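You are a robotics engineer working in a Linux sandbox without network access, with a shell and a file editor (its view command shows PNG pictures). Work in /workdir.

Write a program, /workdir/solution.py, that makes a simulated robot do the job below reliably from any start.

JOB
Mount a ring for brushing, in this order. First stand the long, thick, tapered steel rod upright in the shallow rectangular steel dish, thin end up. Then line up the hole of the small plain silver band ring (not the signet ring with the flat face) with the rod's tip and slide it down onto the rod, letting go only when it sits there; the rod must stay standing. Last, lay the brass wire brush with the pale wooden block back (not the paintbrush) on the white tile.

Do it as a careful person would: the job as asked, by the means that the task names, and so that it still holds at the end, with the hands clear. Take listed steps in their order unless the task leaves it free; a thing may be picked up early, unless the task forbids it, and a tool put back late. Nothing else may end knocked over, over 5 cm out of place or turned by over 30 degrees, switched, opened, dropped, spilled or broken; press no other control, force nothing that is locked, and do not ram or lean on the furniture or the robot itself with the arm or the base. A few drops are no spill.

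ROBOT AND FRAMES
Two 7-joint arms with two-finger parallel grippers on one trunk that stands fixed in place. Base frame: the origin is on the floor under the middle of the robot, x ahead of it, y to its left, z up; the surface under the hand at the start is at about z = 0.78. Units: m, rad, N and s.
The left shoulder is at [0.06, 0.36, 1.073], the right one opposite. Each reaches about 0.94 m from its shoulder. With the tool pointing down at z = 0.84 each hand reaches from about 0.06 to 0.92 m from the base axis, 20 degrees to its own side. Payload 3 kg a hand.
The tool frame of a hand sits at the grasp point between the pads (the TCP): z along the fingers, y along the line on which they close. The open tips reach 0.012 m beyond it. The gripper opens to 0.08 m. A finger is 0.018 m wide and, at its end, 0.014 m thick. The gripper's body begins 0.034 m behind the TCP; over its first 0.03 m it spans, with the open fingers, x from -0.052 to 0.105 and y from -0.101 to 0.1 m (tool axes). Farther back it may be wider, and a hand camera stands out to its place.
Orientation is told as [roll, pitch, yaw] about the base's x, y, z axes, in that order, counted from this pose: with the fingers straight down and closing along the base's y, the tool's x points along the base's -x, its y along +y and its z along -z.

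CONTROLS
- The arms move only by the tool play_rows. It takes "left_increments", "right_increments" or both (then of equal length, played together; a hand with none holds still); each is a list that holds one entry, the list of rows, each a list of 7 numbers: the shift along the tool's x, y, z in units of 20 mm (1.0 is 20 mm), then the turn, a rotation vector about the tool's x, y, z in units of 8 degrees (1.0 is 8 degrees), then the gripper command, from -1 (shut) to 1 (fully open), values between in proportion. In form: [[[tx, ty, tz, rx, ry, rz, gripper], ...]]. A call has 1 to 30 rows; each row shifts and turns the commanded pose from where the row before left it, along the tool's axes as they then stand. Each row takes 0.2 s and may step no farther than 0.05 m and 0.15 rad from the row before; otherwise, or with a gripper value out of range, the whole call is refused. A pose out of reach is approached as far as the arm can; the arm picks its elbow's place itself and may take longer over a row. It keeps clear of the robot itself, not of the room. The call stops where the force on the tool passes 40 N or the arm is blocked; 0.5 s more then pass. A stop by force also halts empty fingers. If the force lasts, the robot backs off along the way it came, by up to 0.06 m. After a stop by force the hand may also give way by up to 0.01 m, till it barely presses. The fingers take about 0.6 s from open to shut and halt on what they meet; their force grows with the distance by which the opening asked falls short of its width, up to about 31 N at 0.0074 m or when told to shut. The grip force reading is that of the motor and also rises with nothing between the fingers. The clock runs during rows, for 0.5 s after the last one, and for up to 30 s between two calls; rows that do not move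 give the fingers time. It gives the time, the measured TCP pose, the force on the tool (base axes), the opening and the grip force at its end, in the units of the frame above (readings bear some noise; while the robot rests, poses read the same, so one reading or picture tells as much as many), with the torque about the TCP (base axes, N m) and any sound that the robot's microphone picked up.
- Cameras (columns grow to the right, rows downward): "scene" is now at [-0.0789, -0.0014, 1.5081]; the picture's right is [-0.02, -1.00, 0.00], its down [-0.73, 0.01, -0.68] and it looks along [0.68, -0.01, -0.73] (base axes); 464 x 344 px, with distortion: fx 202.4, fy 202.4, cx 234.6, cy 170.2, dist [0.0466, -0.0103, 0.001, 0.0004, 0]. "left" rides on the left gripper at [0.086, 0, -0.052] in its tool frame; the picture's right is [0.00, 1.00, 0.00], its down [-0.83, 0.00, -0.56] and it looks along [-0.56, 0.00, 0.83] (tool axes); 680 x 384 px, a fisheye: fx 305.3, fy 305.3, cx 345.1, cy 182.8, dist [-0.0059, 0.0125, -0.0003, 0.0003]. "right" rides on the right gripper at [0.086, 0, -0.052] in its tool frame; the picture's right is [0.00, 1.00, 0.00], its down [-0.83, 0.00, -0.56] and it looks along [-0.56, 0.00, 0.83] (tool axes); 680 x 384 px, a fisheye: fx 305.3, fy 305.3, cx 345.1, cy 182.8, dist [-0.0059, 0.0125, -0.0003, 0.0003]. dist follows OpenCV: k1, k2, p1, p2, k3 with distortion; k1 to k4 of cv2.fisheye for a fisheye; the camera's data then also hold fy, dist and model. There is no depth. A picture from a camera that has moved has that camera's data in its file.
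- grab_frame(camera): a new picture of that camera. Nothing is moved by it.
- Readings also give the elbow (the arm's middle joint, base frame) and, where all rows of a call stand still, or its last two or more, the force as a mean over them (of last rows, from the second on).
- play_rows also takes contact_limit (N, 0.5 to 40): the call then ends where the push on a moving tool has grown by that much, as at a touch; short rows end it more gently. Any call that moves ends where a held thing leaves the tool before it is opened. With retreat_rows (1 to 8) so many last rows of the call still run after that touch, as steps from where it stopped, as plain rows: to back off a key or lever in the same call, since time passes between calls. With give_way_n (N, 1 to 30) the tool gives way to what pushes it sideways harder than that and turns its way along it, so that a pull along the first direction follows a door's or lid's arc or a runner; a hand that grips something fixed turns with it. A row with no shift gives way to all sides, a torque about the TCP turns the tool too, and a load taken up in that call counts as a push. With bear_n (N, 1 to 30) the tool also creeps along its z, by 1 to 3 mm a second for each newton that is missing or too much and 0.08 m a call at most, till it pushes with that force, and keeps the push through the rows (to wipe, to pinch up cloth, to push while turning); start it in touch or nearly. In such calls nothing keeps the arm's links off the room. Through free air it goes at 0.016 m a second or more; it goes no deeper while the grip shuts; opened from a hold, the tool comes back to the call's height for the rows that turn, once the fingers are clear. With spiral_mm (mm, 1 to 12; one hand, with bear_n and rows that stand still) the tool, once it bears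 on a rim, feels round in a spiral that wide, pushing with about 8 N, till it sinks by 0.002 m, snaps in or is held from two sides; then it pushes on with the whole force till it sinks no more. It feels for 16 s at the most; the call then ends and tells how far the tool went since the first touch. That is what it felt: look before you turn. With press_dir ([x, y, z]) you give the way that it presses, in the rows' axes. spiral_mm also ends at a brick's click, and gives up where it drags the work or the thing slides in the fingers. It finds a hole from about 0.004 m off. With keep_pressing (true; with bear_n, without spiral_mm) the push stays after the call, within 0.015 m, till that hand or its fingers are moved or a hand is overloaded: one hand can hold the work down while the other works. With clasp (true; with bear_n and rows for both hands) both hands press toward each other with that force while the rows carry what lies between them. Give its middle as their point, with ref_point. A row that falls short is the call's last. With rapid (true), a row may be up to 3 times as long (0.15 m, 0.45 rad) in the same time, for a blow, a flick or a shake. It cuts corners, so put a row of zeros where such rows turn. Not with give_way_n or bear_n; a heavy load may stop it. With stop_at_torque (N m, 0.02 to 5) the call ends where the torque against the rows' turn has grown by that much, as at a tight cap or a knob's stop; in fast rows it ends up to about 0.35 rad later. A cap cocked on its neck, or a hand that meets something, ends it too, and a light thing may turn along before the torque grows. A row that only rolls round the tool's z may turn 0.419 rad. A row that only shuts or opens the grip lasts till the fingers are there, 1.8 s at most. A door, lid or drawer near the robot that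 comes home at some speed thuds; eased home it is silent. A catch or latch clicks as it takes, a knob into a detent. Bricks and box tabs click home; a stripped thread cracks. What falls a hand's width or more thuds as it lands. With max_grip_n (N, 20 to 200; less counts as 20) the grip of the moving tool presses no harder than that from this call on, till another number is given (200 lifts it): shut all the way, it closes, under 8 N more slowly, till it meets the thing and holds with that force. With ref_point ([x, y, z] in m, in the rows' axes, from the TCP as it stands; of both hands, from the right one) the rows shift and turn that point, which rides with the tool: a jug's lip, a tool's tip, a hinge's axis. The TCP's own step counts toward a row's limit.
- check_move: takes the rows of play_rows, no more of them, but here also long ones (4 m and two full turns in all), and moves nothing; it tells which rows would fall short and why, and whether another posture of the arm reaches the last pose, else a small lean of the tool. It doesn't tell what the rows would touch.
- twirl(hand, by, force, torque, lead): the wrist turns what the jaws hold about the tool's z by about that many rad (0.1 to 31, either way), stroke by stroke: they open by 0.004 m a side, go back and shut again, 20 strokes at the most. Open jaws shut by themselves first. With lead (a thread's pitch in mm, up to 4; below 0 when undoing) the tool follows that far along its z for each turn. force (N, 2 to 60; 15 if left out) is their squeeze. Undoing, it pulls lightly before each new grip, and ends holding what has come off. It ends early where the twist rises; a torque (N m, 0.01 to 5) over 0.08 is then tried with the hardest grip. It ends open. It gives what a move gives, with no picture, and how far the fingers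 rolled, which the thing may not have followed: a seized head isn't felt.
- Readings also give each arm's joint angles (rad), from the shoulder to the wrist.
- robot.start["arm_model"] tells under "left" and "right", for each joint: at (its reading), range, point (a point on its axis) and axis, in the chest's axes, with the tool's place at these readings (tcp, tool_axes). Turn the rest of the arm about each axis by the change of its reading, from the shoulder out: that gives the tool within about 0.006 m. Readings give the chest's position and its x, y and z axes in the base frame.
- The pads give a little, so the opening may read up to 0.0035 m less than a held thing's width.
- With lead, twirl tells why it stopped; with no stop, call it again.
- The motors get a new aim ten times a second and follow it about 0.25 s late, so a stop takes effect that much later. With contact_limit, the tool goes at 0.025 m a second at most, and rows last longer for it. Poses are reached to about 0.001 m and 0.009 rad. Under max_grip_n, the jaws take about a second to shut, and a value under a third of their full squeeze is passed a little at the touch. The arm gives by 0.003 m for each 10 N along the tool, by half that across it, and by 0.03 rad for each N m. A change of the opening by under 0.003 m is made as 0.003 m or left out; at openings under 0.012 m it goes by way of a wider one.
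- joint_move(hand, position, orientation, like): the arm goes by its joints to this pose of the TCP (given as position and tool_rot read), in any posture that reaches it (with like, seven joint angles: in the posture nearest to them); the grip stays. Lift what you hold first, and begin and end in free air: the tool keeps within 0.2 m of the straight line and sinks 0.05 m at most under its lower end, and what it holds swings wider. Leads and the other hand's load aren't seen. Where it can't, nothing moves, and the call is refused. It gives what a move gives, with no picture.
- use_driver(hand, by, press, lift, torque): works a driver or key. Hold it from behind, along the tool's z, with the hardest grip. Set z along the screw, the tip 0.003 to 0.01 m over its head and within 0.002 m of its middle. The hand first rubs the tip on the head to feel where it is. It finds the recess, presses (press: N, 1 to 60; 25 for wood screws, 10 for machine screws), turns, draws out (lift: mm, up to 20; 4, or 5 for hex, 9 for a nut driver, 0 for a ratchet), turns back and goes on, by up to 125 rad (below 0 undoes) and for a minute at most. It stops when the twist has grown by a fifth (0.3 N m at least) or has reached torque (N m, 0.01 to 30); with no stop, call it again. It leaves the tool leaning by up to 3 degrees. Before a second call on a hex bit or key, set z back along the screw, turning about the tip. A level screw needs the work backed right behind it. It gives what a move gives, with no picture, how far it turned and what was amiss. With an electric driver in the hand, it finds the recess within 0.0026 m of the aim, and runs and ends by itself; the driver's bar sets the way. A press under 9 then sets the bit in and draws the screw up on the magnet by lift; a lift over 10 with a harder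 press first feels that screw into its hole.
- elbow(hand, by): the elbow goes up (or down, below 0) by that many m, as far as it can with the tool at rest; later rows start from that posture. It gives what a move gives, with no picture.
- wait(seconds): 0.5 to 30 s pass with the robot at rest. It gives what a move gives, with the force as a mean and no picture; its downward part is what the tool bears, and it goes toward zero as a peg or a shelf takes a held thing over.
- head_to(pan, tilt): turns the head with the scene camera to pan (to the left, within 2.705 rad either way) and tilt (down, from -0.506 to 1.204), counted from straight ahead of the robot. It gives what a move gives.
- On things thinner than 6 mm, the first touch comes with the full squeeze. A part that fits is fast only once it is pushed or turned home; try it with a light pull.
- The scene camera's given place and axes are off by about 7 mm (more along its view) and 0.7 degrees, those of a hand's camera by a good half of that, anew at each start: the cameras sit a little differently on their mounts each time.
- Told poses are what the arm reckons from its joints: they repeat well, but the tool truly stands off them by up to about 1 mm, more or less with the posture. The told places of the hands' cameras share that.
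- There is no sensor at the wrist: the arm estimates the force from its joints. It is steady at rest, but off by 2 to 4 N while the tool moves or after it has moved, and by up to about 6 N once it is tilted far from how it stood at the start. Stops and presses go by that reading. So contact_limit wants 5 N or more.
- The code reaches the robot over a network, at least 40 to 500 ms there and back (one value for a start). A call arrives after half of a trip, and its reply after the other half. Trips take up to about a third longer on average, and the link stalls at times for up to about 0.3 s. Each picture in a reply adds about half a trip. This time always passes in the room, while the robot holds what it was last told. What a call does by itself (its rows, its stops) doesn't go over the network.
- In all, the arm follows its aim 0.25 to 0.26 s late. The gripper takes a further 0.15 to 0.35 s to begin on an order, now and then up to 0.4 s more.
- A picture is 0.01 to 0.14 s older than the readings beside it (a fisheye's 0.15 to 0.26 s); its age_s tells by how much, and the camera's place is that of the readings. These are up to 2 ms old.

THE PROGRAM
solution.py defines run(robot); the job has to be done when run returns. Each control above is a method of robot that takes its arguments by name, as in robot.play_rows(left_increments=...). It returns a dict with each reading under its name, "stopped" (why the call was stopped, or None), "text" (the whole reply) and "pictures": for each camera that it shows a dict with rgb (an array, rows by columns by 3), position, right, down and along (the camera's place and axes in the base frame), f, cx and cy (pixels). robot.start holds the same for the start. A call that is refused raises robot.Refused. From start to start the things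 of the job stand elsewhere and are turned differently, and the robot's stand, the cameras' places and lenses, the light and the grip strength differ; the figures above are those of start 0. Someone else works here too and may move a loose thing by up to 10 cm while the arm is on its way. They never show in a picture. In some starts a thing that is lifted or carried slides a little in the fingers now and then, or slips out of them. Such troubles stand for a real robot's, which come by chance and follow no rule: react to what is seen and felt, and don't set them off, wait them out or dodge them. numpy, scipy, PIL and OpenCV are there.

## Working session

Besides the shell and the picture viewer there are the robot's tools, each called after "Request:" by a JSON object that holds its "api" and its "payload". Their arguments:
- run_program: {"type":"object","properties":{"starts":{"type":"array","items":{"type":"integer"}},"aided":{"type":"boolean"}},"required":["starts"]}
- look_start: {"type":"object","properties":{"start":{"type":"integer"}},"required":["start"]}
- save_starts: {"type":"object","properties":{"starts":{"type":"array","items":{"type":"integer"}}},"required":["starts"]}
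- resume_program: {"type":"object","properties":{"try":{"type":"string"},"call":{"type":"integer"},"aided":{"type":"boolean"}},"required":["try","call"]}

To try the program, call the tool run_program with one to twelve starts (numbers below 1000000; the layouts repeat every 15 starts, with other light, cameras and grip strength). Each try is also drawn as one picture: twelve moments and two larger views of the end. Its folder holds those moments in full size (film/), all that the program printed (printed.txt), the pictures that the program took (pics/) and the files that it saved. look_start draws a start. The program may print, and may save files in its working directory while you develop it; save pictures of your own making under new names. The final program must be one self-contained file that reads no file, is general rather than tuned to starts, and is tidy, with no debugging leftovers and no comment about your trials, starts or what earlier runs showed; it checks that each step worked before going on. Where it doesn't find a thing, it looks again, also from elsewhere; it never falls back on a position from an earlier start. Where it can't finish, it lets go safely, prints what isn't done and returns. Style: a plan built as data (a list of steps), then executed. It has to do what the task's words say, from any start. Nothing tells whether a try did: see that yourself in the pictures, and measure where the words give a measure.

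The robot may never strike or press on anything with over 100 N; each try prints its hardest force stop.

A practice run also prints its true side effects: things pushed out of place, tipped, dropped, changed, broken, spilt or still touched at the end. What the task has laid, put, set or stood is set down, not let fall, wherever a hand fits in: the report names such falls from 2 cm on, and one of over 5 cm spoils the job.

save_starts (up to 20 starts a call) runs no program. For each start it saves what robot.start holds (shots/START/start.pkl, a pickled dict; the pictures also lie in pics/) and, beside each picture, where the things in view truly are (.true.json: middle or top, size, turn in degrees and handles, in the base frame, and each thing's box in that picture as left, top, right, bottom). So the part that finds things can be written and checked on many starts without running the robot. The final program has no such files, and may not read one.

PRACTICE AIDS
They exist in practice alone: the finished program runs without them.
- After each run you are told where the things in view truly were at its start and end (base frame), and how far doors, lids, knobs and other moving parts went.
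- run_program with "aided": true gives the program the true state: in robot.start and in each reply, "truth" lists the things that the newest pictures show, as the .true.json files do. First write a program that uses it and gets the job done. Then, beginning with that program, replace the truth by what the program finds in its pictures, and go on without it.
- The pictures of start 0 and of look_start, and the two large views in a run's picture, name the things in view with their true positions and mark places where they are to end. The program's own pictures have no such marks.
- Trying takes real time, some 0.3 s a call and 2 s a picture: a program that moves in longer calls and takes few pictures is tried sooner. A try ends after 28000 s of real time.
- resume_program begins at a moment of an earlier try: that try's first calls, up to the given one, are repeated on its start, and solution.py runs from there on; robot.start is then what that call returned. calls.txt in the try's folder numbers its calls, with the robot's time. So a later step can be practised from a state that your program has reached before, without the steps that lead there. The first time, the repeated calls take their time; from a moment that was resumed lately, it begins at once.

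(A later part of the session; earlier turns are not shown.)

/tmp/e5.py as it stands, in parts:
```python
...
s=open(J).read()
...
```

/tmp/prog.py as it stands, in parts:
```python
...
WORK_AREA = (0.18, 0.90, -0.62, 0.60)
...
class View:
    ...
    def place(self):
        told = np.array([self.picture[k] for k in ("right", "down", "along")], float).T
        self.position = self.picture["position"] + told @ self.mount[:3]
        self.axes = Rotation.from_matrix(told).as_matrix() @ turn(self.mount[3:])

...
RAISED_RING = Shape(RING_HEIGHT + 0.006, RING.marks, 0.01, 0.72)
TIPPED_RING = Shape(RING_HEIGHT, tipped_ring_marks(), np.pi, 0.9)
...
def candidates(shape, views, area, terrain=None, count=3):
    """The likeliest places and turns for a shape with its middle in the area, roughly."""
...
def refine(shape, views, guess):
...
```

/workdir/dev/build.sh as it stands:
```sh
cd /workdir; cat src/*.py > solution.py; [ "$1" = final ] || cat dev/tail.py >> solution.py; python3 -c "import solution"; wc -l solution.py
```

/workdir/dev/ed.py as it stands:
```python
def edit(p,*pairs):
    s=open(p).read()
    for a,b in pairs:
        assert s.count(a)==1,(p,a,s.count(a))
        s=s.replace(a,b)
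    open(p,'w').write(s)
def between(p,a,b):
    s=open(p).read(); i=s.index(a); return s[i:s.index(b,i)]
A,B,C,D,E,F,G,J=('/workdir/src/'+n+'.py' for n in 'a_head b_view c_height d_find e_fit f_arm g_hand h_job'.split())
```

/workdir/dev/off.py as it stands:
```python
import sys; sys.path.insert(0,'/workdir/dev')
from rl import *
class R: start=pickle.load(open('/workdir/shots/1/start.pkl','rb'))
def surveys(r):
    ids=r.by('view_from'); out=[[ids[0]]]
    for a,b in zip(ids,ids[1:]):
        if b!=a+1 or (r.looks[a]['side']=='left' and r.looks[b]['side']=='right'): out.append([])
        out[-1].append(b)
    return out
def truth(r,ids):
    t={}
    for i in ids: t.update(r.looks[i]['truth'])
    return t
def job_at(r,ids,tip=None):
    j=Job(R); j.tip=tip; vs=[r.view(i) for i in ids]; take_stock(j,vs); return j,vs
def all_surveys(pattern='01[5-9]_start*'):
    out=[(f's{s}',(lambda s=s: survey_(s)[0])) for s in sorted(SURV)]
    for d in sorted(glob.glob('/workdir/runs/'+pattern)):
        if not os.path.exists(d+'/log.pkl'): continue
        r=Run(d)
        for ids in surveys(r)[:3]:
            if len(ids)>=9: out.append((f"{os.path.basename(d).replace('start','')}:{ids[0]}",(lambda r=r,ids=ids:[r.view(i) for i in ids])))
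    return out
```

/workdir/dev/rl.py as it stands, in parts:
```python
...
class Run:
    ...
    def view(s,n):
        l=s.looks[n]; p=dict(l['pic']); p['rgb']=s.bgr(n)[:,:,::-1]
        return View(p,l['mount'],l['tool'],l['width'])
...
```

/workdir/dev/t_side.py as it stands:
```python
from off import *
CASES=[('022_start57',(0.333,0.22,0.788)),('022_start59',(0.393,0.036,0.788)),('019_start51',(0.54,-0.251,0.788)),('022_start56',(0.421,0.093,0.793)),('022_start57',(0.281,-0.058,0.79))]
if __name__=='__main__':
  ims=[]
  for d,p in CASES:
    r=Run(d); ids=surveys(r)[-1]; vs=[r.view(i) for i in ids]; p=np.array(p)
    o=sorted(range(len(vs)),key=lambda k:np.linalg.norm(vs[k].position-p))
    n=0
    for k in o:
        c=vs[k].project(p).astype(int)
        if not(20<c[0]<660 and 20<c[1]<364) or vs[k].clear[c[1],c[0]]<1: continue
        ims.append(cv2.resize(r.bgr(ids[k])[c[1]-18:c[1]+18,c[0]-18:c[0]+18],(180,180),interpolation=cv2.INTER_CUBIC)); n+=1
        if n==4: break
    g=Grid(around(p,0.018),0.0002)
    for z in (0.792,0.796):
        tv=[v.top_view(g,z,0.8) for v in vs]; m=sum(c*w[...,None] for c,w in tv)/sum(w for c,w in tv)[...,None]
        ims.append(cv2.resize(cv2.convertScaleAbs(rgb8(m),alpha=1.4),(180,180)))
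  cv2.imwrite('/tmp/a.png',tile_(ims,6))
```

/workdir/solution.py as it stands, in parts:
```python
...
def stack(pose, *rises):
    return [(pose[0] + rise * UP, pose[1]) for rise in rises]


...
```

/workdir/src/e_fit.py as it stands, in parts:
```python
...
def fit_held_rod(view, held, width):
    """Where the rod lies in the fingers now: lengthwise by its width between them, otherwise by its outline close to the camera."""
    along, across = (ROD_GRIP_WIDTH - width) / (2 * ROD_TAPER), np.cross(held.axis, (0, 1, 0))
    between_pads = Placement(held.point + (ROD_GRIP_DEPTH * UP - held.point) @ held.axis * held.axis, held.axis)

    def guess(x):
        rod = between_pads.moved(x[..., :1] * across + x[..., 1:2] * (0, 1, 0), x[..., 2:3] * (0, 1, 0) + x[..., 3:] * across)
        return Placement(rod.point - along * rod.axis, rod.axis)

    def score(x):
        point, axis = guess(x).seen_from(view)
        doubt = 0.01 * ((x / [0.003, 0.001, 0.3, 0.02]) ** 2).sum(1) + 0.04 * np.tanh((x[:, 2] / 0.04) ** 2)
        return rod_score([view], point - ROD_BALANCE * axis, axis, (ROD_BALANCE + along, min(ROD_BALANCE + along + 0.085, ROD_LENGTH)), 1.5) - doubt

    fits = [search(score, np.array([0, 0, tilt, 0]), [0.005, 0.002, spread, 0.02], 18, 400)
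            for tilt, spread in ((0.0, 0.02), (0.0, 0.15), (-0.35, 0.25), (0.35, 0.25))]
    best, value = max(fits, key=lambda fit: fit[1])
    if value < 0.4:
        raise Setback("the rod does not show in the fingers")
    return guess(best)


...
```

```bash
cd /workdir; sed -i 's/    if value < 0.4:/    if value < 0.43:/' src/e_fit.py; grep -n "value < " src/e_fit.py; cat src/b_view.py src/c_height.py src/d_find.py
```

```text
107:    if value < 0.43:
182:    if value < 0.6:


# ---------------------------------------------------------------- pictures

class Grid:
    """Square cells over a part of the table; the first index runs along x."""

    def __init__(self, area, cell):
        self.cell = cell
        self.x = np.arange(area[0], area[1], cell)
        self.y = np.arange(area[2], area[3], cell)
        self.shape = (len(self.x), len(self.y))

    def point(self, index, z):
        return np.stack(np.broadcast_arrays(self.x[0] + index[0] * self.cell, self.y[0] + index[1] * self.cell, z), -1)

    def index(self, points):
        return (points[..., 0] - self.x[0]) / self.cell, (points[..., 1] - self.y[0]) / self.cell


def around(point, reach):
    return point[0] - reach, point[0] + reach, point[1] - reach, point[1] + reach


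class View:
    """A picture from a hand camera. The mount holds that camera's shift and turn from its told place."""

    def __init__(self, picture, mount, tool, opening):
        self.picture, self.mount, self.tool = picture, mount, tool
        self.colour = np.log(np.asarray(picture["rgb"], np.float32) + 12)
        self.smooth = blur(self.colour.mean(2), 0.6)
        self.place()
        rows, columns = np.indices(self.smooth.shape)
        clear = (np.hypot(columns - picture["cx"], rows - picture["cy"]) < picture["f"] * 1.05).astype(np.uint8)
        for box in finger_boxes(opening) + [((-0.024, 0.024), (y - 0.02, y + 0.02), (-0.05, -0.034)) for y in np.arange(-0.08, 0.09, 0.02)]:
            hull = cv2.convexHull(self.project(tool[0] + box_points(*box, 0.01) @ tool[1].T).astype(np.int32))
            cv2.fillConvexPoly(clear, hull, 0)
        self.clear = cv2.erode(clear, np.ones((3, 3), np.uint8)).astype(np.float32)
        self.well_clear = cv2.erode(clear, np.ones((25, 25), np.uint8), borderValue=1).astype(np.float32)
        self.table_tints = np.median(tints(self.colour[40:240:4, 140:540:4]), axis=(0, 1))

    def place(self):
        told = np.array([self.picture[k] for k in ("right", "down", "along")], float).T
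        self.position = self.picture["position"] + told @ self.mount[:3]
        self.axes = Rotation.from_matrix(told).as_matrix() @ turn(self.mount[3:])

    def project(self, points):
        local = (points - self.position) @ self.axes
        off_axis = np.hypot(local[..., 0], local[..., 1]) + 1e-12
        angle = np.arctan2(off_axis, local[..., 2])
        scale = angle * np.polyval([*self.picture["dist"][3::-1], 1], np.minimum(angle, 1.4) ** 2) / off_axis
        return local[..., :2] * scale[..., None] * (self.picture["f"], self.picture["fy"]) + (self.picture["cx"], self.picture["cy"])

    def rays(self, pixels):
        flat = (pixels - (self.picture["cx"], self.picture["cy"])) / (self.picture["f"], self.picture["fy"])
        radius = angle = np.linalg.norm(flat, axis=-1, keepdims=True) + 1e-12
        for _ in range(5):
            angle = radius / np.polyval([*self.picture["dist"][3::-1], 1], angle ** 2)
        return np.concatenate([flat / radius * np.sin(angle), np.cos(angle)], -1) @ self.axes.T

    def on_level(self, pixels, z):
        rays = self.rays(pixels)
        return self.position + rays * (z - self.position[2]) / rays[..., 2:]

    def sample(self, points, *layers):
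        """The layers' values where a two-dimensional array of points shows."""
        pixels = self.project(points).astype(np.float32)
        return [cv2.remap(layer, pixels, None, cv2.INTER_LINEAR) for layer in layers]

    def top_view(self, grid, z, slant=1.0):
        """The picture drawn onto the level z, and a weight that falls off with the slant of the sight."""
        points = grid.point(np.indices(np.array(grid.shape) // 8 + 2) * 8, z)
        steepness = np.linalg.norm(points[..., :2] - self.position[:2], axis=-1) / (self.position[2] - z)
        pixels, weight = (cv2.warpAffine(np.float32(layer), np.eye(2, 3) * 8, grid.shape[::-1])
                          for layer in (self.project(points), np.exp(-(steepness / slant) ** 2)))
        seen = cv2.erode(cv2.remap(self.well_clear, pixels, None, cv2.INTER_NEAREST), np.ones((5, 5), np.uint8))
        return cv2.remap(self.colour, pixels, None, cv2.INTER_LINEAR), seen * weight


def blur(image, sigma):
    return cv2.GaussianBlur(image, (0, 0), sigma)


def calibrate(views):
    """Finds the cameras' mounts from patches of the table top that show in several views."""
    grid, half = Grid(WORK_AREA, 0.0015), 14
    mounts = list({id(v.mount): v.mount for v in views}.values())

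    def set_mounts(values):
        for mount, value in zip(mounts, values.reshape(-1, 6)):
            mount[:] = value
        for view in views:
            view.place()

    for reach, stride, tolerance in ((12, 36, 0.0015), (3, 18, 0.0003)):
        maps = []
        for view in views:
            colour, weight = view.top_view(grid, TABLE)
            grey = colour.mean(2)
            maps.append((np.tanh((blur(grey, 0.8) - blur(grey, 4)) / 0.05), ndimage.minimum_filter(weight, 2 * (half + reach), mode="constant")))
        matches = []
        for i in range(half + reach, grid.shape[0] - half - reach, stride):
            for j in range(half + reach, grid.shape[1] - half - reach, stride):
                seen = sorted((k for k, m in enumerate(maps) if m[1][i, j] > 0.2), key=lambda k: -maps[k][1][i, j])[:6]
                for a, b in [(a, b) for a in seen[:2] for b in seen if seen.index(b) > seen.index(a)]:
                    patch = maps[a][0][i - half:i + half + 1, j - half:j + half + 1]
                    r = half + reach
                    fit = cv2.matchTemplate(maps[b][0][i - r:i + r + 1, j - r:j + r + 1], patch, cv2.TM_CCOEFF_NORMED)
                    u, v = np.unravel_index(fit.argmax(), fit.shape)
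                    if fit[u, v] < 0.55 or not (0 < u < 2 * reach and 0 < v < 2 * reach):
                        continue
                    c = fit[u - 1:u + 2, v - 1:v + 2].astype(float)
                    cross = (c[0, 2] + c[2, 0] - c[0, 0] - c[2, 2]) / 4
                    sharpness = np.array([[2 * c[1, 1] - c[0, 1] - c[2, 1], cross], [cross, 2 * c[1, 1] - c[1, 0] - c[1, 2]]])
                    if np.linalg.eigvalsh(sharpness)[0] < 0.01:
                        continue
                    shift = np.linalg.solve(sharpness, [(c[2, 1] - c[0, 1]) / 2, (c[1, 2] - c[1, 0]) / 2]) + (u - reach, v - reach)
                    matches.append(((a, b), (views[a].project(grid.point((i, j), TABLE)), views[b].project(grid.point(shift + (i, j), TABLE))),
                                    np.linalg.cholesky(sharpness / 0.2)))
        if len(matches) < 30:
            return False
        which, pixels, weights = (np.array(column) for column in zip(*matches))

        def misfit(values):
            set_mounts(values)
            spots = np.zeros(which.shape + (3,))
            for k, view in enumerate(views):
                spots[which == k] = view.on_level(pixels[which == k], TABLE)
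            gaps = np.einsum("ni,nij->nj", (spots[:, 0] - spots[:, 1])[:, :2], weights)
            size = np.linalg.norm(gaps, axis=1, keepdims=True) / tolerance + 1e-9
            prior = values.reshape(-1, 6) / ([0.005] * 3 + [0.01] * 3)
            return np.append(gaps / tolerance / np.sqrt(1 + size ** 2), prior)

        set_mounts(least_squares(misfit, np.concatenate(mounts), x_scale=0.003).x)
    return True


# ---------------------------------------------------------------- heights

def tints(colour):
    """Brightness, red against green and green against blue."""
    return cv2.transform(colour, np.array([[1 / 3, 1 / 3, 1 / 3], [1, -1, 0], [0, 1, -1]]))


def raised(layer, view, grid, height):
    """A layer drawn on the table, redrawn on a surface that much above the table."""
    gain = (view.position[2] - TABLE) / (view.position[2] - TABLE - height)
    i, j = grid.index(view.position)
    if np.ndim(height) == 0:
        move = np.array([[gain, 0, j * (1 - gain)], [0, gain, i * (1 - gain)]])
        return cv2.warpAffine(layer, move, grid.shape[::-1], flags=cv2.INTER_LINEAR | cv2.WARP_INVERSE_MAP)
    rows, columns = np.indices(grid.shape)
    return cv2.remap(layer, np.float32(j + gain * (columns - j)), np.float32(i + gain * (rows - i)), cv2.INTER_LINEAR)


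def smoothest_choice(cost, step=0.06, jump=0.9):
    """The best level for each cell, where neighbours prefer to agree (semi-global matching)."""
    total = np.zeros_like(cost)
    for axis in (1, 2):
        for way in (1, -1):
            running = 0
            for line, out in zip(np.moveaxis(cost, axis, 0)[::way], np.moveaxis(total, axis, 0)[::way]):
                running = line + running
                out += running
                running = running - running.min(0)
                running = np.minimum(np.minimum(running, jump), ndimage.minimum_filter1d(running, 3, axis=0) + step)
    return total.argmin(0)


def measure_heights(views, grid):
    """How high things stand on each cell. Low things lie at the level where the views' fine patterns agree;
    tall things stand where the views see through neither to that surface nor to the colour of the bare table."""
    patterns, sights = [], []
    for view in views:
        colour, weight = view.top_view(grid, TABLE)
        detail = tints(blur(colour, 0.6) - blur(colour, 2.0)) * np.float32([1, 1.5, 1])
        detail /= np.sqrt(blur((detail ** 2).sum(2), 1.2) + 0.015 ** 2)[..., None]
        patterns.append(np.dstack([detail * weight[..., None], weight]))
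        light, red, yellow = cv2.split(tints(blur(colour, 1.0)) - view.table_tints)
        sights.append(np.dstack([(np.hypot(red, yellow) < 0.07) & (light < 0.3) & (weight > 0.02), weight > 0.02]))

    levels = np.concatenate([np.arange(-0.06, -0.002, 0.005), np.arange(0, 0.05, 0.002)])
    cost = np.zeros((len(levels),) + grid.shape, np.float32)
    for k, level in enumerate(levels):
        total, squares = 0, 0
        for view, pattern in zip(views, patterns):
            moved = raised(pattern, view, grid, level)
            total, squares = total + moved, squares + moved ** 2
        pairs = total ** 2 - squares
        cost[k] = 0.04 * (level != 0) - blur(pairs[..., :3].sum(2) / (pairs[..., 3] + 0.3), 1.2)
    surface = levels[smoothest_choice(cost)]

    for view, pattern in zip(views, patterns):
        pattern[:] = raised(pattern, view, grid, surface)
    total = sum(patterns)
    for own, sight in zip(patterns, sights):
        a, b = own[..., :3], (total - own)[..., :3]
        likeness = blur((a * b).sum(2), 3) / np.sqrt(blur((a * a).sum(2), 3) * blur((b * b).sum(2), 3) + 1e-9)
        sight[..., 0] |= (likeness > 0.45) & sight[..., 1] & (own[..., 3] > 0.1) & (total[..., 3] - own[..., 3] > 0.5)
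    levels, solid = np.arange(0.055, TALLEST, 0.005), []
    for level in levels:
        through, seen = cv2.split(sum(raised(np.float32(sight), view, grid, level) for view, sight in zip(views, sights)))
        solid.append(ndimage.binary_opening((through < 0.3 * seen) & (seen > 1.9), np.ones((3, 3))))
    heights = np.float32(ndimage.minimum_filter(np.maximum(surface, 0), 5))
    lumps, _ = ndimage.label(solid)
    for label in np.flatnonzero(np.bincount(lumps.ravel())[1:] * grid.cell ** 2 * 0.005 > 2e-5) + 1:
        level, rows, columns = np.nonzero(lumps == label)
        if levels[level.min()] < 0.08:
            cv2.fillConvexPoly(heights, cv2.convexHull(np.int32(np.column_stack([columns, rows]))), levels[level.max()])
    return heights


# ---------------------------------------------------------------- finding things on the table

def cues(views, grid, z):
    """Maps of what the views show at the level z: thin bright lines, bright and yellow patches, strong colour, blackness, edge directions."""
    mm = 0.001 / grid.cell
    total = np.zeros((8,) + grid.shape, np.float32)
    for view in views:
        colour, weight = view.top_view(grid, z, 0.8)
        if weight.max() < 0.02:
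            continue
        grey, red, yellow = cv2.split(blur(tints(colour), 0.5 * mm))
        along_x, along_y = np.gradient(blur(grey, 0.5 * mm), 1 / mm)
        energy = along_x ** 2 + along_y ** 2 + 0.04 ** 2
        hue = cv2.magnitude(*(blur(tint, 2 * mm) - float(bare) for tint, bare in zip((red, yellow), view.table_tints[1:])))
        total += weight * np.array([
            np.tanh((grey - blur(grey, 2 * mm)) / 0.06), np.tanh((grey - blur(grey, 6 * mm)) / 0.12), np.tanh((yellow - blur(yellow, 6 * mm)) / 0.04),
            np.clip(hue / 0.15 - 0.5, 0, 1), np.clip((view.table_tints[0] - grey) / 0.3 - 1, 0, 1),
            (along_x ** 2 - along_y ** 2) / energy, 2 * along_x * along_y / energy, np.ones_like(grey)])
    maps = total[:7] / (total[7] + 0.002)
    return [*maps[:5], maps[5] + 1j * maps[6]]


LINE, BRIGHT, YELLOW, COLOUR, BLACK, EDGE, RAISED = range(7)


def outline(length, width, corner, grow=0.0):
    """Points, as complex numbers, evenly along a rounded rectangle, and their outward normals."""
    normals = np.exp(1j * np.linspace(0, 2 * np.pi, 65)[:-1] + 0.05j)
    points = np.sign(normals.real) * (length / 2 - corner) + 1j * np.sign(normals.imag) * (width / 2 - corner) + (corner + grow) * normals
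    points, normals = np.append(points, points[0]), np.append(normals, normals[0])
    way = np.append(0, np.cumsum(np.abs(np.diff(points))))
    stops = np.arange(0, way[-1], 0.001)
    return np.interp(stops, way, points), np.interp(stops, way, normals)


@dataclass
class Shape:
    """How a thing looks from above: the height of its outline, and groups of (cue, points, weights)."""
    height: float
    marks: list
    symmetry: float
    least_score: float
    section: tuple = None

    @property
    def reach(self):
        return max(np.abs(points).max() for _, points, _ in self.marks)

    def turned(self, yaw):
        for cue, points, weights in self.marks:
            yield cue, points * np.exp(1j * yaw), weights * np.exp(-2j * yaw * (cue == EDGE)) * np.full(len(points), 1 / len(points))


def rim_marks(length, width, corner):
    return [(LINE, outline(length, width, corner, grow)[0], weight) for grow, weight in ((0, 0.7), (-0.003, -0.35), (0.003, -0.35))]


def patch_marks(cue, points, normals):
    return [(EDGE, points, 0.5 * np.conj(normals) ** 2), (cue, points - 0.003 * normals, 0.3), (cue, points + 0.003 * normals, -0.3)]


def rod_marks(free):
    """The rod lies along x, with its thin end ahead, its point of balance at the origin and bare table at these distances beside it."""
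    along = np.arange(0.001, ROD_LENGTH, 0.002)
    radius, axis = np.interp(along, *ROD_PROFILE), along - ROD_BALANCE + 0j

    def sides(grow):
        return np.append(axis + 1j * (radius + grow), axis - 1j * (radius + grow))

    beyond = np.append(axis[:8] - 0.022, axis[-8:] + 0.022)
    return [(EDGE, sides(-0.002), -0.6), (EDGE, sides(0.006), 0.5), (COLOUR, axis, -1.0), (BLACK, sides(0.025), -1.2),
            (RAISED, axis, 0.7), (RAISED, beyond, -0.15)] + [(RAISED, sides(distance), -0.5) for distance in free]


def tipped_brush_marks():
    """The brush lies on its side, with its pale back toward +y and its brass bristles toward -y."""
    points, normals = outline(0.078, 0.011, 0.002)
    row, beyond = np.linspace(-0.03, 0.03, 20), np.outer((-1, 1), np.linspace(0.046, 0.058, 6)).ravel()
    return patch_marks(BRIGHT, points + 0.0125j, normals) + [(BRIGHT, beyond + 0.0125j, -0.3), (COLOUR, np.append(row, row - 0.01j), 0.5),
                                                             (COLOUR, np.concatenate([row - 0.028j, row + 0.028j, beyond, beyond - 0.01j]), -0.5)]


def tipped_ring_marks():
    """The ring lies on its side with its axis along x: a small bright patch with square ends and a glint down its middle."""
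    glint, end = np.linspace(-0.0045, 0.0045, 10) + 0j, RING_HEIGHT / 2 + 1j * np.linspace(-0.004, 0.004, 9)
    return [(LINE, glint, 0.4), (COLOUR, glint, -0.5), (EDGE, np.append(end, -end), 0.5), (EDGE, np.append(glint + 0.002j, glint - 0.002j), -0.25),
            (BRIGHT, outline(0.008, 0.008, 0.001)[0], 0.3), (BRIGHT, outline(RING_HEIGHT, 2 * RING_OUTSIDE, 0.002, 0.003)[0], -0.4)]


ROD = Shape(0.0098, rod_marks((0.012, 0.025, 0.04)), np.pi, 0.44)
PROPPED_ROD = Shape(0.02, rod_marks((0.012,)), np.pi, 0.42)
DISH = Shape(DISH_RIM, rim_marks(DISH_SIZE[0] - 0.002, DISH_SIZE[1] - 0.002, DISH_CORNER - 0.001), np.pi, 0.55)
RING = Shape(RING_HEIGHT, rim_marks(2 * RING_RIM, 2 * RING_RIM, RING_RIM), 0.01, 0.72)
RAISED_RING = Shape(RING_HEIGHT + 0.006, RING.marks, 0.01, 0.72)
TIPPED_RING = Shape(RING_HEIGHT, tipped_ring_marks(), np.pi, 0.9)
BRUSHES = [Shape(section[1] + lift, marks, symmetry, least_score, section) for lift in (0.0, 0.007) for section, marks, symmetry, least_score in (
    (BRUSH_SECTION, patch_marks(BRIGHT, *outline(0.078, 0.022, 0.003)), np.pi, 0.7), (BRUSH_SECTION[::-1], tipped_brush_marks(), 2 * np.pi, 0.92))]
BRUSHES_ON_TILE = [Shape(section[1] + TILE_HEIGHT, patch_marks(YELLOW, *outline(0.078, section[0], 0.003)), np.pi, 0.3, section)
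                   for section in (BRUSH_SECTION, BRUSH_SECTION[::-1])]


@dataclass
class Found:
    place: np.ndarray
    yaw: float
    score: float
    shape: Shape = None


def candidates(shape, views, area, terrain=None, count=3):
    """The likeliest places and turns for a shape with its middle in the area, roughly."""
    z, pad = TABLE + shape.height, shape.reach + 0.012
    grid = Grid(np.add(area, (-pad, pad, -pad, pad)), 0.001)
    shrink = 1 if shape.reach < 0.02 else 2
    maps = cues(views, grid, z)
    if terrain:
        maps.append(np.interp(terrain.height(grid.point(np.indices(grid.shape), z)), [0.005, 0.009, 2.6 * shape.height, 3.2 * shape.height], [0, 1, 1, 0]))
    maps = [ndimage.gaussian_filter(m, 0.6 * shrink)[::shrink, ::shrink] for m in maps]
    cell = grid.cell * shrink
    half = int(pad / cell)
    size = [cv2.getOptimalDFTSize(n) for n in maps[0].shape]
    spectra = {cue: np.conj(fft.fft2(np.conj(maps[cue]), size)) for cue, _, _ in shape.marks}
    best, best_yaw = -9, 0
    for yaw in np.arange(0, shape.symmetry, 0.005 / shape.reach):
        kernels = {cue: np.zeros(size, np.complex64) for cue in spectra}
        for cue, points, weights in shape.turned(yaw):
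            np.add.at(kernels[cue], (np.rint(points.real / cell).astype(int), np.rint(points.imag / cell).astype(int)), weights)
        score = fft.fft2(sum(spectra[cue] * fft.fft2(kernels[cue]) for cue in spectra)).real / np.prod(size)
        score = score[half:maps[0].shape[0] - half, half:maps[0].shape[1] - half]
        best, best_yaw = np.maximum(best, score), np.where(score > best, yaw, best_yaw)
    peaks = sorted(map(tuple, np.argwhere(best == ndimage.maximum_filter(best, int(max(0.015, shape.reach) / cell)))), key=lambda p: -best[p])
    return [Found(grid.point((np.array(peak) + half) * shrink, z), best_yaw[peak], best[peak]) for peak in peaks[:count]]


def refine(shape, views, guess):
    grid = Grid(around(guess.place, shape.reach + 0.015), 0.0005)
    maps = cues(views, grid, guess.place[2])

    def score(x):
        total = 0
        for cue, points, weights in shape.turned(x[:, 2:]):
            index = grid.index(np.stack([points.real + x[:, :1], points.imag + x[:, 1:2]], -1))
            total = total + (ndimage.map_coordinates(maps[cue], index, order=1) * weights).real.sum(1)
        return total

    best, value = search(score, np.append(guess.place[:2], guess.yaw), [0.003, 0.003, 0.005 / shape.reach], 8, 80)
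    return Found(np.append(best[:2], guess.place[2]), best[2], value, shape)


def locate(shape, views, area, leniency=1.0):
    """The shape's place and turn in the area, or None if it does not show there."""
    found = max((refine(shape, views, guess) for guess in candidates(shape, views, area)), key=lambda f: f.score)
    return found if found.score > shape.least_score * leniency else None


def locate_any(shapes, views, area):
    """The best match among the shapes that a thing may have."""
    return max(filter(None, (locate(shape, views, area) for shape in shapes)), key=lambda found: found.score / found.shape.least_score, default=None)


def find_fallen_ring(views, first_views):
    """A ring on its side or on top of something flat, at a place where nothing like it showed at first."""
    rings = [refine(shape, views, guess) for shape in (RAISED_RING, TIPPED_RING) for guess in candidates(shape, views, WORK_AREA, count=6)]
    rings = [ring for ring in rings if ring.score > max(ring.shape.least_score, refine(ring.shape, first_views, ring).score + 0.7)]
    return max(rings, key=lambda ring: ring.score / ring.shape.least_score, default=None)


def find_tile(views, dish):
    """The tile is the large white patch that is not the dish. Its outline is kept for later looks."""
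    grid = Grid(WORK_AREA, 0.001)
    total, weights = 0, 0
    for view in views:
        colour, weight = view.top_view(grid, TABLE + TILE_HEIGHT, 0.8)
        light, red, yellow = cv2.split(tints(colour) - view.table_tints)
        total, weights = total + weight * ((light > 0.3) & (np.abs(red) < 0.12) & (yellow < 0.08)), weights + weight
    white = np.uint8(total > 0.5 * weights + 0.05)
    if dish:
        cv2.circle(white, np.int32(grid.index(dish.place))[::-1].tolist(), 65, 0, -1)
    patches, _ = cv2.findContours(cv2.morphologyEx(white, cv2.MORPH_OPEN, np.ones((7, 7))), cv2.RETR_EXTERNAL, cv2.CHAIN_APPROX_NONE)
    hulls = [cv2.convexHull(p) for p in patches if 3000 < cv2.contourArea(p) < 15000 and cv2.contourArea(p) > 0.6 * cv2.contourArea(cv2.convexHull(p))]
    if not hulls:
        return None
    hull = max(hulls, key=cv2.contourArea)
    moments = cv2.moments(hull)
    place = grid.point((moments["m01"] / moments["m00"], moments["m10"] / moments["m00"]), TABLE + TILE_HEIGHT)
    corners = grid.point(cv2.boxPoints(cv2.minAreaRect(hull))[:, ::-1].T, 0)
    yaw = bearing(max(corners[1] - corners[0], corners[2] - corners[1], key=np.linalg.norm))
    corners = (grid.point(cv2.approxPolyDP(hull, 2, True)[:, 0, ::-1].T, 0) - place)[:, :2] @ [1, 1j] * np.exp(-1j * yaw)
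    points, normals = [], []
    for a, b in zip(corners, np.roll(corners, 1)):
        normal = 1j * (b - a) / abs(b - a)
        points += list(np.linspace(a, b, int(abs(b - a) / 0.002) + 1))
        normals += [normal * np.sign((a / normal).real)] * (len(points) - len(normals))
    return Found(place, yaw, 1.0, Shape(TILE_HEIGHT, patch_marks(BRIGHT, np.array(points), np.array(normals)), 2 * np.pi, 0.6))
```

```bash
cd /workdir; cat dev/t_side2.py; cat dev/verdict.py; cat dev/sm.sh
```

```text
from t_side import *
import multiprocessing as mp
def marks(a=0.4,b=0.25):
    stripe=np.linspace(-0.0045,0.0045,10)+0j
    ends=np.concatenate([w*0.006+1j*np.linspace(-0.004,0.004,9) for w in (-1,1)])
    around_=outline(0.012,0.016,0.002,0.003)[0]
    return [(LINE,stripe,a),(BRIGHT,outline(0.008,0.008,0.001)[0],0.3),(BRIGHT,around_,-0.4),(EDGE,ends,0.5),(EDGE,np.append(stripe+0.002j,stripe-0.002j),-b),(COLOUR,stripe,-0.5)]
SH=[Shape(0.014,marks(),np.pi,0.5),Shape(RING_HEIGHT+0.006,RING.marks,0.01,0.72)]
def one(a):
    name,k=a; vs=G[name](); sh=SH[k]
    c=sorted((refine(sh,vs,g) for g in candidates(sh,vs,WORK_AREA,None,4)),key=lambda f:-f.score)
    return name+' '+' | '.join('%.3f %.3f y%.0f s%.2f'%(*f.place[:2],np.degrees(f.yaw),f.score) for f in c[:3])
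G={}
for d in ['022_start57','022_start59','019_start51','022_start56','019_start49','019_start50']+[f'024_start{s}' for s in range(64,69)]+[f'025_start{s}' for s in range(69,74)]:
    G[d]=lambda d=d:[Run(d).view(i) for i in surveys(Run(d))[-1]]
if __name__=='__main__':
    with mp.Pool(2) as p:
        for k in map(int,sys.argv[1:]):
            print(k); print('\n'.join(p.map(one,[(n,k) for n in G])))
from off import *
import re
for d in sorted(glob.glob(f'/workdir/runs/{sys.argv[1]}_start*')):
    r=Run(d); t=truth(r,range(len(r.looks))); L=open(d+'/log.txt').read()
    print(os.path.basename(d),{k:(t[k]['centre'],t[k].get('tilt')) for k in ('rod','ring','brush') if k in t},
      'ALIGN',re.findall(r'ALIGN \[(.*?)\] tilt (\d+)',L),'on_rod',re.findall(r'ring_on_rod  -> (\S+)',L),'rodfits',len(re.findall('fit_held_rod',L)),'stand',re.findall(r'fit_standing_rod.*\], (\S+)\)',L))
    for l in L.splitlines():
        if l.startswith('Could') or l.startswith('Not') or 'Error' in l or 'REFUSED' in l: print('    ',l[:160])
# summary of runs: sh dev/sm.sh 016
for d in /workdir/runs/$1_start*; do echo "== $(basename $d)"; grep -E "^[A-Z]|STOP|SETB|REFUSED|ALIGN|go |Error|score|ring_on|fit_stand|None" $d/log.txt | sed -e 's/play_rows stopped in row/row/; s/the force on the tool changed by as much as was asked; the[a-z ]*/touch /' | cut -c1-${2:-150}; done
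```

```bash
cd /workdir; sh dev/build.sh; cat > dev/t_new.py <<'EOF'
from off import *
import multiprocessing as mp
def one(a):
    d,k=a; r=Run(d); sv=surveys(r); first=[r.view(i) for i in sv[0]]; vs=[r.view(i) for i in sv[k]]
    t=truth(r,sv[k]).get('ring')
    rings=[refine(sh,vs,g) for sh in (RAISED_RING,TIPPED_RING) for g in candidates(sh,vs,WORK_AREA,count=6)]
    rows=sorted(((f.score-refine(f.shape,first,f).score,f) for f in rings),key=lambda x:-x[0])[:4]
    return f"{d} s{k} {t and t['centre']} "+' | '.join('%s %.3f %.3f s%.2f n%.2f'%('T' if f.shape is TIPPED_RING else 'R',*f.place[:2],f.score,n) for n,f in rows)
jobs=[(d,k) for d in ('026_start75','026_start76','026_start77','026_start83','024_start64','024_start66','025_start71') for k in range(1,len(surveys(Run(d)))) if len(surveys(Run(d))[k])>9]
with mp.Pool(2) as p: print('\n'.join(p.map(one,jobs)))
EOF
time dev/py dev/t_new.py
```

```text
1528 solution.py
026_start75 s1 [0.392, 0.12, 0.788] T 0.391 0.118 s1.08 n1.03 | R 0.194 -0.417 s0.42 n0.32 | T 0.280 -0.058 s1.00 n0.09 | T 0.426 0.192 s0.75 n0.02
026_start76 s1 [0.328, 0.087, 0.788] T 0.329 0.089 s1.21 n0.72 | R 0.193 -0.429 s0.40 n0.24 | R 0.194 -0.415 s0.38 n0.18 | T 0.692 -0.301 s0.85 n0.11
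026_start77 s1 [0.471, 0.066, 0.788] T 0.472 0.068 s1.04 n0.52 | R 0.196 -0.418 s0.45 n0.23 | T 0.426 0.194 s0.75 n0.02 | T 0.281 -0.058 s0.86 n0.01
026_start77 s2 [0.471, 0.066, 0.788] T 0.472 0.068 s1.01 n0.53 | R 0.198 -0.466 s0.41 n0.12 | T 0.184 -0.158 s0.99 n0.05 | T 0.426 0.194 s0.75 n0.03
026_start77 s3 [0.471, 0.066, 0.788] T 0.472 0.068 s0.99 n0.74 | T 0.617 -0.547 s0.85 n0.12 | T 0.199 -0.450 s0.92 n0.07 | T 0.183 -0.158 s1.00 n0.05
026_start83 s1 [0.229, 0.219, 0.786] R 0.196 0.516 s0.51 n0.28 | T 0.281 -0.059 s0.97 n0.09 | T 0.654 -0.086 s0.82 n0.04 | T 0.639 -0.062 s0.81 n0.03
026_start83 s2 [0.227, 0.219, 0.786] R 0.337 -0.512 s0.44 n0.08 | T 0.332 -0.512 s0.77 n0.05 | T 0.437 -0.621 s1.10 n0.04 | T 0.498 -0.415 s0.77 n0.03
024_start64 s1 None R 0.195 -0.419 s0.46 n0.23 | T 0.279 -0.058 s0.97 n0.08 | T 0.651 -0.415 s0.80 n0.07 | R 0.432 -0.537 s0.44 n0.02
024_start66 s1 None R 0.195 -0.431 s0.54 n0.31 | R 0.195 -0.418 s0.51 n0.28 | T 0.444 -0.542 s0.85 n0.09 | T 0.383 -0.504 s0.72 n0.05
025_start71 s1 None R 0.197 -0.421 s0.42 n0.24 | T 0.331 -0.510 s0.73 n0.07 | T 0.280 -0.056 s0.83 n0.03 | R 0.435 -0.536 s0.41 n0.01
real	0m21.993s
user	0m34.987s
sys	0m2.490s
```

```bash
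cd /workdir; dev/py - <<'EOF'
from ed import *
edit(D,('''    """A ring on its side or on top of something flat, at a place where nothing like it showed at first."""
    rings = [refine(shape, views, guess) for shape in (RAISED_RING, TIPPED_RING) for guess in candidates(shape, views, WORK_AREA, count=6)]
    rings = [ring for ring in rings if ring.score > max(ring.shape.least_score, refine(ring.shape, first_views, ring).score + 0.7)]
''','''    """A ring on its side or on top of something flat, clear of the table's edge, at a place where nothing like it showed at first."""
    area = np.add(WORK_AREA, (0.03, 0, 0, 0))
    rings = [refine(shape, views, guess) for shape in (RAISED_RING, TIPPED_RING) for guess in candidates(shape, views, area, count=6)]
    rings = [ring for ring in rings if ring.score > max(ring.shape.least_score, refine(ring.shape, first_views, ring).score + 0.45)]
'''))
EOF
sh dev/build.sh final; awk 'length>140' solution.py | wc -l; awk 'length>120' solution.py | wc -l; awk '{print length}' solution.py | sort -n | tail -3; python3 -m pyflakes solution.py 2>&1 | head; python3 -m black --version 2>&1 | head -1; which ruff autopep8 yapf
```

```text
1428 solution.py
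27
89
155
159
169
python3.13: No module named pyflakes
python3.13: No module named blackwhich: no ruff in (/usr/local/sbin:/usr/local/bin:/usr/sbin:/usr/bin:/sbin:/bin)
which: no autopep8 in (/usr/local/sbin:/usr/local/bin:/usr/sbin:/usr/bin:/sbin:/bin)
which: no yapf in (/usr/local/sbin:/usr/local/bin:/usr/sbin:/usr/bin:/sbin:/bin)
```

```bash
cd /workdir; cp -r src /tmp/src_026; cp solution.py /tmp/sol_before_wrap.py; cat > dev/wrap.py <<'EOF'
"""Wraps long lines at the best comma / keyword inside brackets."""
import io, sys, tokenize, textwrap, glob, ast
LIM=120
def breaks(src):
    """per line: list of (col, depth, align, kind)"""
    out={}; stack=[]; prev=None
    toks=list(tokenize.generate_tokens(io.StringIO(src).readline))
    for i,t in enumerate(toks):
        if t.type==tokenize.OP and t.string in '([{': stack.append(t.end[1])
        elif t.type==tokenize.OP and t.string in ')]}': stack.pop()
        elif stack:
            if t.string==',' and toks[i+1].start[0]==t.start[0] and toks[i+1].type!=tokenize.NL: out.setdefault(t.start[0],[]).append((t.end[1],len(stack),stack[-1],1))
            elif t.type==tokenize.NAME and t.string in('for','if','and','or') and t.line[:t.start[1]].strip(): out.setdefault(t.start[0],[]).append((t.start[1],len(stack),stack[-1],0))
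    return out
for p in sorted(glob.glob('/workdir/src/*.py')):
    src=open(p).read(); left=set()
    while True:
        lines=src.split('\n'); b=breaks(src)
        n=next((i for i,l in enumerate(lines) if len(l)>LIM and l not in left),None)
        if n is None: break
        l=lines[n]; s=l.strip(); ind=l[:len(l)-len(l.lstrip())]
        if s.startswith('"""') and s.endswith('"""'):
            lines[n:n+1]=textwrap.wrap(s,LIM,initial_indent=ind,subsequent_indent=ind)
        elif s.startswith('#'):
            lines[n:n+1]=textwrap.wrap(s[2:],LIM,initial_indent=ind+'# ',subsequent_indent=ind+'# ')
        else:
            c=[x for x in b.get(n+1,[]) if len(l[:x[0]].rstrip())<=LIM and x[2]+len(l[x[0]:].strip())<=LIM and x[1]<=2 and len(l[x[0]:].strip())>12]
            if not c: left.add(l); print(p[13:],n+1,l); continue
            x=min(c,key=lambda x:(x[1],x[3],-x[0]))
            lines[n:n+1]=[l[:x[0]].rstrip(),' '*x[2]+l[x[0]:].strip()]
        src='\n'.join(lines)
    open(p,'w').write(src)
EOF
python3 dev/wrap.py; diff -r /tmp/src_026 src | grep '^>' | grep -v '"""' | cut -c1-130
```

```text
b_view.py 123                     matches.append(((a, b), (views[a].project(grid.point((i, j), TABLE)), views[b].project(grid.point(shift + (i, j), TABLE))),
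d_find.py 34     points = np.sign(normals.real) * (length / 2 - corner) + 1j * np.sign(normals.imag) * (width / 2 - corner) + (corner + grow) * normals
d_find.py 90                                                              (COLOUR, np.concatenate([row - 0.028j, row + 0.028j, beyond, beyond - 0.01j]), -0.5)]
f_arm.py 40     ((0.024, 0.1), (-0.02, 0.02), (-0.075, -0.05)), ((0.1, 0.115), (-0.02, 0.02), (-0.085, -0.066)), ((-0.04, 0.04), (-0.04, 0.04), (-0.16, -0.09)))])
f_arm.py 55         model, chest, origin = start["arm_model"][side], np.array(start["chest axes"]).T, np.array(start["chest position"])
f_arm.py 111         return 2 * (np.minimum(slack, 0.45) + np.minimum(joints[:, 3] - 0.45, 0.6) / 2 + np.minimum(np.abs(joints[:, 5]), 0.4) + np.minimum(elbow, 0.25)) - 2.8
f_arm.py 117     depths = [np.clip(np.maximum(-terrain.room(fingers, margin), 0.002 + margin - terrain.room(body, 0.002 + 2 * margin)) / 0.007, 0, 1)
g_hand.py 16         self.pose = np.array(reply[f"{self.side}_position"]), Rotation.from_euler("xyz", reply[f"{self.side}_tool_rot"]).as_matrix() @ TOOL_DOWN
g_hand.py 22         astray = np.linalg.norm(self.pose[0] - self.aim[0]) > 0.005 or Rotation.from_matrix(self.pose[1].T @ self.aim[1]).magnitude() > 0.05
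h_job.py 126     job.rod = find_lying_rod(views, job.terrain) if job.tip is None else Placement(job.tip - (ROD_LENGTH - ROD_BALANCE) * UP, UP)
h_job.py 267     return ring.place + (0.012 * np.cos(tilt) + 0.009 * abs(np.sin(tilt)) + 0.0017 - RING_HEIGHT) * UP, leaning(azimuth, tilt)
>     return frame(np.sin(tilt) * heading(azimuth) - np.cos(tilt) * UP,
>                  np.cos(tilt) * heading(azimuth) + np.sin(tilt) * UP)
>             for a, b,
>             z in ((0.0, 0.014, (-0.006, 0.012)), (0.003, 0.021, (-0.02, -0.006)), (0.0, 0.027, (-0.034, -0.02)))]
>         for box in finger_boxes(opening) + [((-0.024, 0.024), (y - 0.02, y + 0.02), (-0.05, -0.034))
>                                             for y in np.arange(-0.08, 0.09, 0.02)]:
>         return local[..., :2] * scale[..., None] * (self.picture["f"], self.picture["fy"]) + (self.picture["cx"],
>                                                                                               self.picture["cy"])
>             maps.append((np.tanh((blur(grey, 0.8) - blur(grey, 4)) / 0.05),
>                          ndimage.minimum_filter(weight, 2 * (half + reach), mode="constant")))
>                     sharpness = np.array([[2 * c[1, 1] - c[0, 1] - c[2, 1], cross],
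>                                           [cross, 2 * c[1, 1] - c[1, 0] - c[1, 2]]])
>                     shift = np.linalg.solve(sharpness,
>                                             [(c[2, 1] - c[0, 1]) / 2, (c[1, 2] - c[1, 0]) / 2]) + (u - reach, v - reach)
>         through, seen = cv2.split(sum(raised(np.float32(sight), view, grid, level)
>                                       for view, sight in zip(views, sights)))
>         hue = cv2.magnitude(*(blur(tint, 2 * mm) - float(bare)
>                               for tint, bare in zip((red, yellow), view.table_tints[1:])))
>             np.tanh((grey - blur(grey, 2 * mm)) / 0.06), np.tanh((grey - blur(grey, 6 * mm)) / 0.12),
>                                     np.tanh((yellow - blur(yellow, 6 * mm)) / 0.04),
>             yield cue, points * np.exp(1j * yaw), weights * np.exp(-2j * yaw * (cue == EDGE)) * np.full(len(points),
>                                                                                                         1 / len(points))
>     return [(LINE, outline(length, width, corner, grow)[0], weight)
>             for grow, weight in ((0, 0.7), (-0.003, -0.35), (0.003, -0.35))]
>     return [(EDGE, points, 0.5 * np.conj(normals) ** 2), (cue, points - 0.003 * normals, 0.3),
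>             (cue, points + 0.003 * normals, -0.3)]
>     return patch_marks(BRIGHT, points + 0.0125j, normals) + [(BRIGHT, beyond + 0.0125j, -0.3),
>                                                              (COLOUR, np.append(row, row - 0.01j), 0.5),
>     return [(LINE, glint, 0.4), (COLOUR, glint, -0.5), (EDGE, np.append(end, -end), 0.5),
>             (EDGE, np.append(glint + 0.002j, glint - 0.002j), -0.25),
>             (BRIGHT, outline(0.008, 0.008, 0.001)[0], 0.3),
>             (BRIGHT, outline(RING_HEIGHT, 2 * RING_OUTSIDE, 0.002, 0.003)[0], -0.4)]
> BRUSHES = [Shape(section[1] + lift, marks, symmetry, least_score, section) for lift in (0.0, 0.007)
>            for section, marks, symmetry, least_score in (
>     (BRUSH_SECTION, patch_marks(BRIGHT, *outline(0.078, 0.022, 0.003)), np.pi, 0.7),
>                                                          (BRUSH_SECTION[::-1], tipped_brush_marks(), 2 * np.pi, 0.92))]
> BRUSHES_ON_TILE = [Shape(section[1] + TILE_HEIGHT, patch_marks(YELLOW, *outline(0.078, section[0], 0.003)), np.pi,
>                          0.3, section)
>         maps.append(np.interp(terrain.height(grid.point(np.indices(grid.shape), z)),
>                               [0.005, 0.009, 2.6 * shape.height, 3.2 * shape.height], [0, 1, 1, 0]))
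>             np.add.at(kernels[cue],
>                       (np.rint(points.real / cell).astype(int), np.rint(points.imag / cell).astype(int)), weights)
>     peaks = sorted(map(tuple, np.argwhere(best == ndimage.maximum_filter(best, int(max(0.015, shape.reach) / cell)))),
>                    key=lambda p: -best[p])
>     return [Found(grid.point((np.array(peak) + half) * shrink, z), best_yaw[peak], best[peak])
>             for peak in peaks[:count]]
>     return max(filter(None, (locate(shape, views, area) for shape in shapes)),
>                key=lambda found: found.score / found.shape.least_score, default=None)
>     rings = [refine(shape, views, guess) for shape in (RAISED_RING, TIPPED_RING)
>              for guess in candidates(shape, views, area, count=6)]
>     rings = [ring for ring in rings
>              if ring.score > max(ring.shape.least_score, refine(ring.shape, first_views, ring).score + 0.45)]
>     patches, _ = cv2.findContours(cv2.morphologyEx(white, cv2.MORPH_OPEN, np.ones((7, 7))), cv2.RETR_EXTERNAL,
>                                   cv2.CHAIN_APPROX_NONE)
>     hulls = [cv2.convexHull(p) for p in patches if 3000 < cv2.contourArea(p) < 15000
>              and cv2.contourArea(p) > 0.6 * cv2.contourArea(cv2.convexHull(p))]
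>     corners = (grid.point(cv2.approxPolyDP(hull, 2, True)[:, 0, ::-1].T, 0) - place)[:, :2] @ [1,
>                                                                                                1j] * np.exp(-1j * yaw)
>     return Found(place, yaw, 1.0,
>                  Shape(TILE_HEIGHT, patch_marks(BRIGHT, np.array(points), np.array(normals)), 2 * np.pi, 0.6))
>     values = [cv2.remap(view.smooth, np.float32(pixels + offset * normal), None, cv2.INTER_LINEAR)
>               for offset in offsets]
>                 flat = Placement(np.append(guess.place[:2], TABLE + ROD.height),
>                                  unit(way * heading(guess.yaw) - ROD_TAPER * UP))
>         rod = between_pads.moved(x[..., :1] * across + x[..., 1:2] * (0, 1, 0),
>                                  x[..., 2:3] * (0, 1, 0) + x[..., 3:] * across)
>         return rod_score([view], point - ROD_BALANCE * axis, axis,
>                          (ROD_BALANCE + along, min(ROD_BALANCE + along + 0.085, ROD_LENGTH)), 1.5) - doubt
>             (face, beyond), seen = brightness_across(view, x[:, None] + ROD_PROFILE[1][-1] * radial,
>                                                      radial, (-1.0, 1.0))
>     inside, rim, outside = (view.sample(top + radial * radius, view.smooth)[0]
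>                             for radius in RING_RIM + np.array([-0.001, 0, 0.001]))
>     best, value = max((search(score, np.zeros(4), [0.006, 0.002, 0.006, tilt], 18, 400) for tilt in (0.02, 0.4)),
>                       key=lambda fit: fit[1])
>             self.widened[margin] = np.pad(np.pad(cv2.dilate(self.heights, disc), ((1, 1), (0, 0))), ((0, 0), (1, 1)),
>                                           constant_values=TALLEST)
>         index = [np.clip(np.rint(i).astype(int) + 1, 0, n + 1)
>                  for i, n in zip(self.grid.index(points), self.grid.shape)]
>     SEEDS = np.array([[0.3 - swivel, 0.3, swivel, 2.0, q5, 0.9, q7] for swivel in (0.0, -0.7, 0.7)
>                       for q5 in (-1.3, 0.0, 1.3) for q7 in (-2.8, -0.8, 1.2)
>         self.columns = np.array([np.array(start["arm_model"][s]["point"][0]) @ chest.T + origin
>                                  for s in SIDES] + [origin - (0.1, 0, 0)])
>     merit = merit + ease - 0.03 * np.abs(first - hand.joints).sum(1) - sum(np.abs(first - posture).max(1) < 0.3
>                                                                            for posture in hand.mishaps)
>         rows = [np.append((position - start) @ start_axes @ turn(spin * i / count) / 0.02, spin / np.radians(8)) / count
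>                 for i in range(count)]
>             if passed.all() and terrain.room(placed(points, at, tool),
>                                              0.025).min() > 0.018 and self.arm.room(fine, terrain).min() > -0.012:
>             reply = self.robot.joint_move(hand=self.side, position=position.tolist(), orientation=orientation.tolist(),
>                                           like=joints.tolist())
> LOOKOUTS = [(0.46, 0.14, 2.84, 0.3), (0.45, 0.40, 3.64, 0.3), (0.28, 0.33, 3.34, 0.5), (0.28, 0.08, 2.34, 0.5),
>             (0.38, 0.22, 1.57, 0.5),
>                 if self.obstacles.room(placed(np.vstack([BODY_POINTS, finger_points(0.08)]), position, axes),
>                                        0.04) > 0.04:
>         views += filter(None, [job.view_from(hand, shift + (x, sign * y, 1.12), sign * azimuth, tilt)
>                                for x, y, azimuth, tilt in LOOKOUTS])
>     job.brush = locate_any(BRUSHES, views, WORK_AREA) or job.tile and locate_any(BRUSHES_ON_TILE, views,
>                                                                                  around(job.tile.place, 0.05))
>     return np.maximum(rod.point + along * rod.axis,
>                       (-np.inf, -np.inf, TABLE + ROD.height)) - ROD_GRIP_DEPTH * axes[:, 2], axes
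>             poses = [rod_pose(held, foot, azimuth, slope)
>                      for slope in (0.0, 0.5, 1.0)] + [rod_pose(held, place, azimuth) for place in feet]
>             routes.append(Route(poses,
>                                 -20 * np.sqrt(clutter) - 2 * np.linalg.norm(poses[0][0] - job.rod.point), azimuth))
>     grips = [(job.rod.point - ROD_GRIP_DEPTH * axes[:, 2], axes)
>              for axes in (leaning(azimuth, 1.4) for azimuth in AZIMUTHS)]
>             routes.append(Route([(position + offset, axes) for offset in offsets],
>                                 -4 * np.linalg.norm(position + offsets[0] - job.ring.place), azimuth))
>     takes = [Route(stack(ring_grip(ring, azimuth, tilt), 0.08, 0.0), -4 * abs(tilt - tilts[0]), tilt)
>              for azimuth in azimuths for tilt in tilts]
>     job.pick(ring_grip(ring, azimuth, route.detail), (0.0135, 0.0175), 0.0133, ring_placement(ring, azimuth),
>              ring.place[None] - RING_HEIGHT * UP)
>     return bool(job.brush_set_down and job.brush
>                 and job.tile) and all(offset_from(job.tile, job.brush.place) < (0.022, 0.015))
>     return [Route(stack(held.brought_to(tile.place + height * UP, tile.yaw + swing), 0.07, 0.0))
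>             for swing in (0.0, np.pi)]
>     takes = [Route(stack(brush_grip(brush, swing, tilt), 0.08, 0.0), 0.0, (swing, tilt)) for swing in (0.0, np.pi)
>              for tilt in (0.0, 0.25, 0.5)]
>     job.pick(brush_grip(brush, *route.detail), (width - 0.005, width + 0.006), 0.015, Placement(brush.place, UP),
>              brush.place - height * UP + np.outer((-1, 0, 1), half))
```

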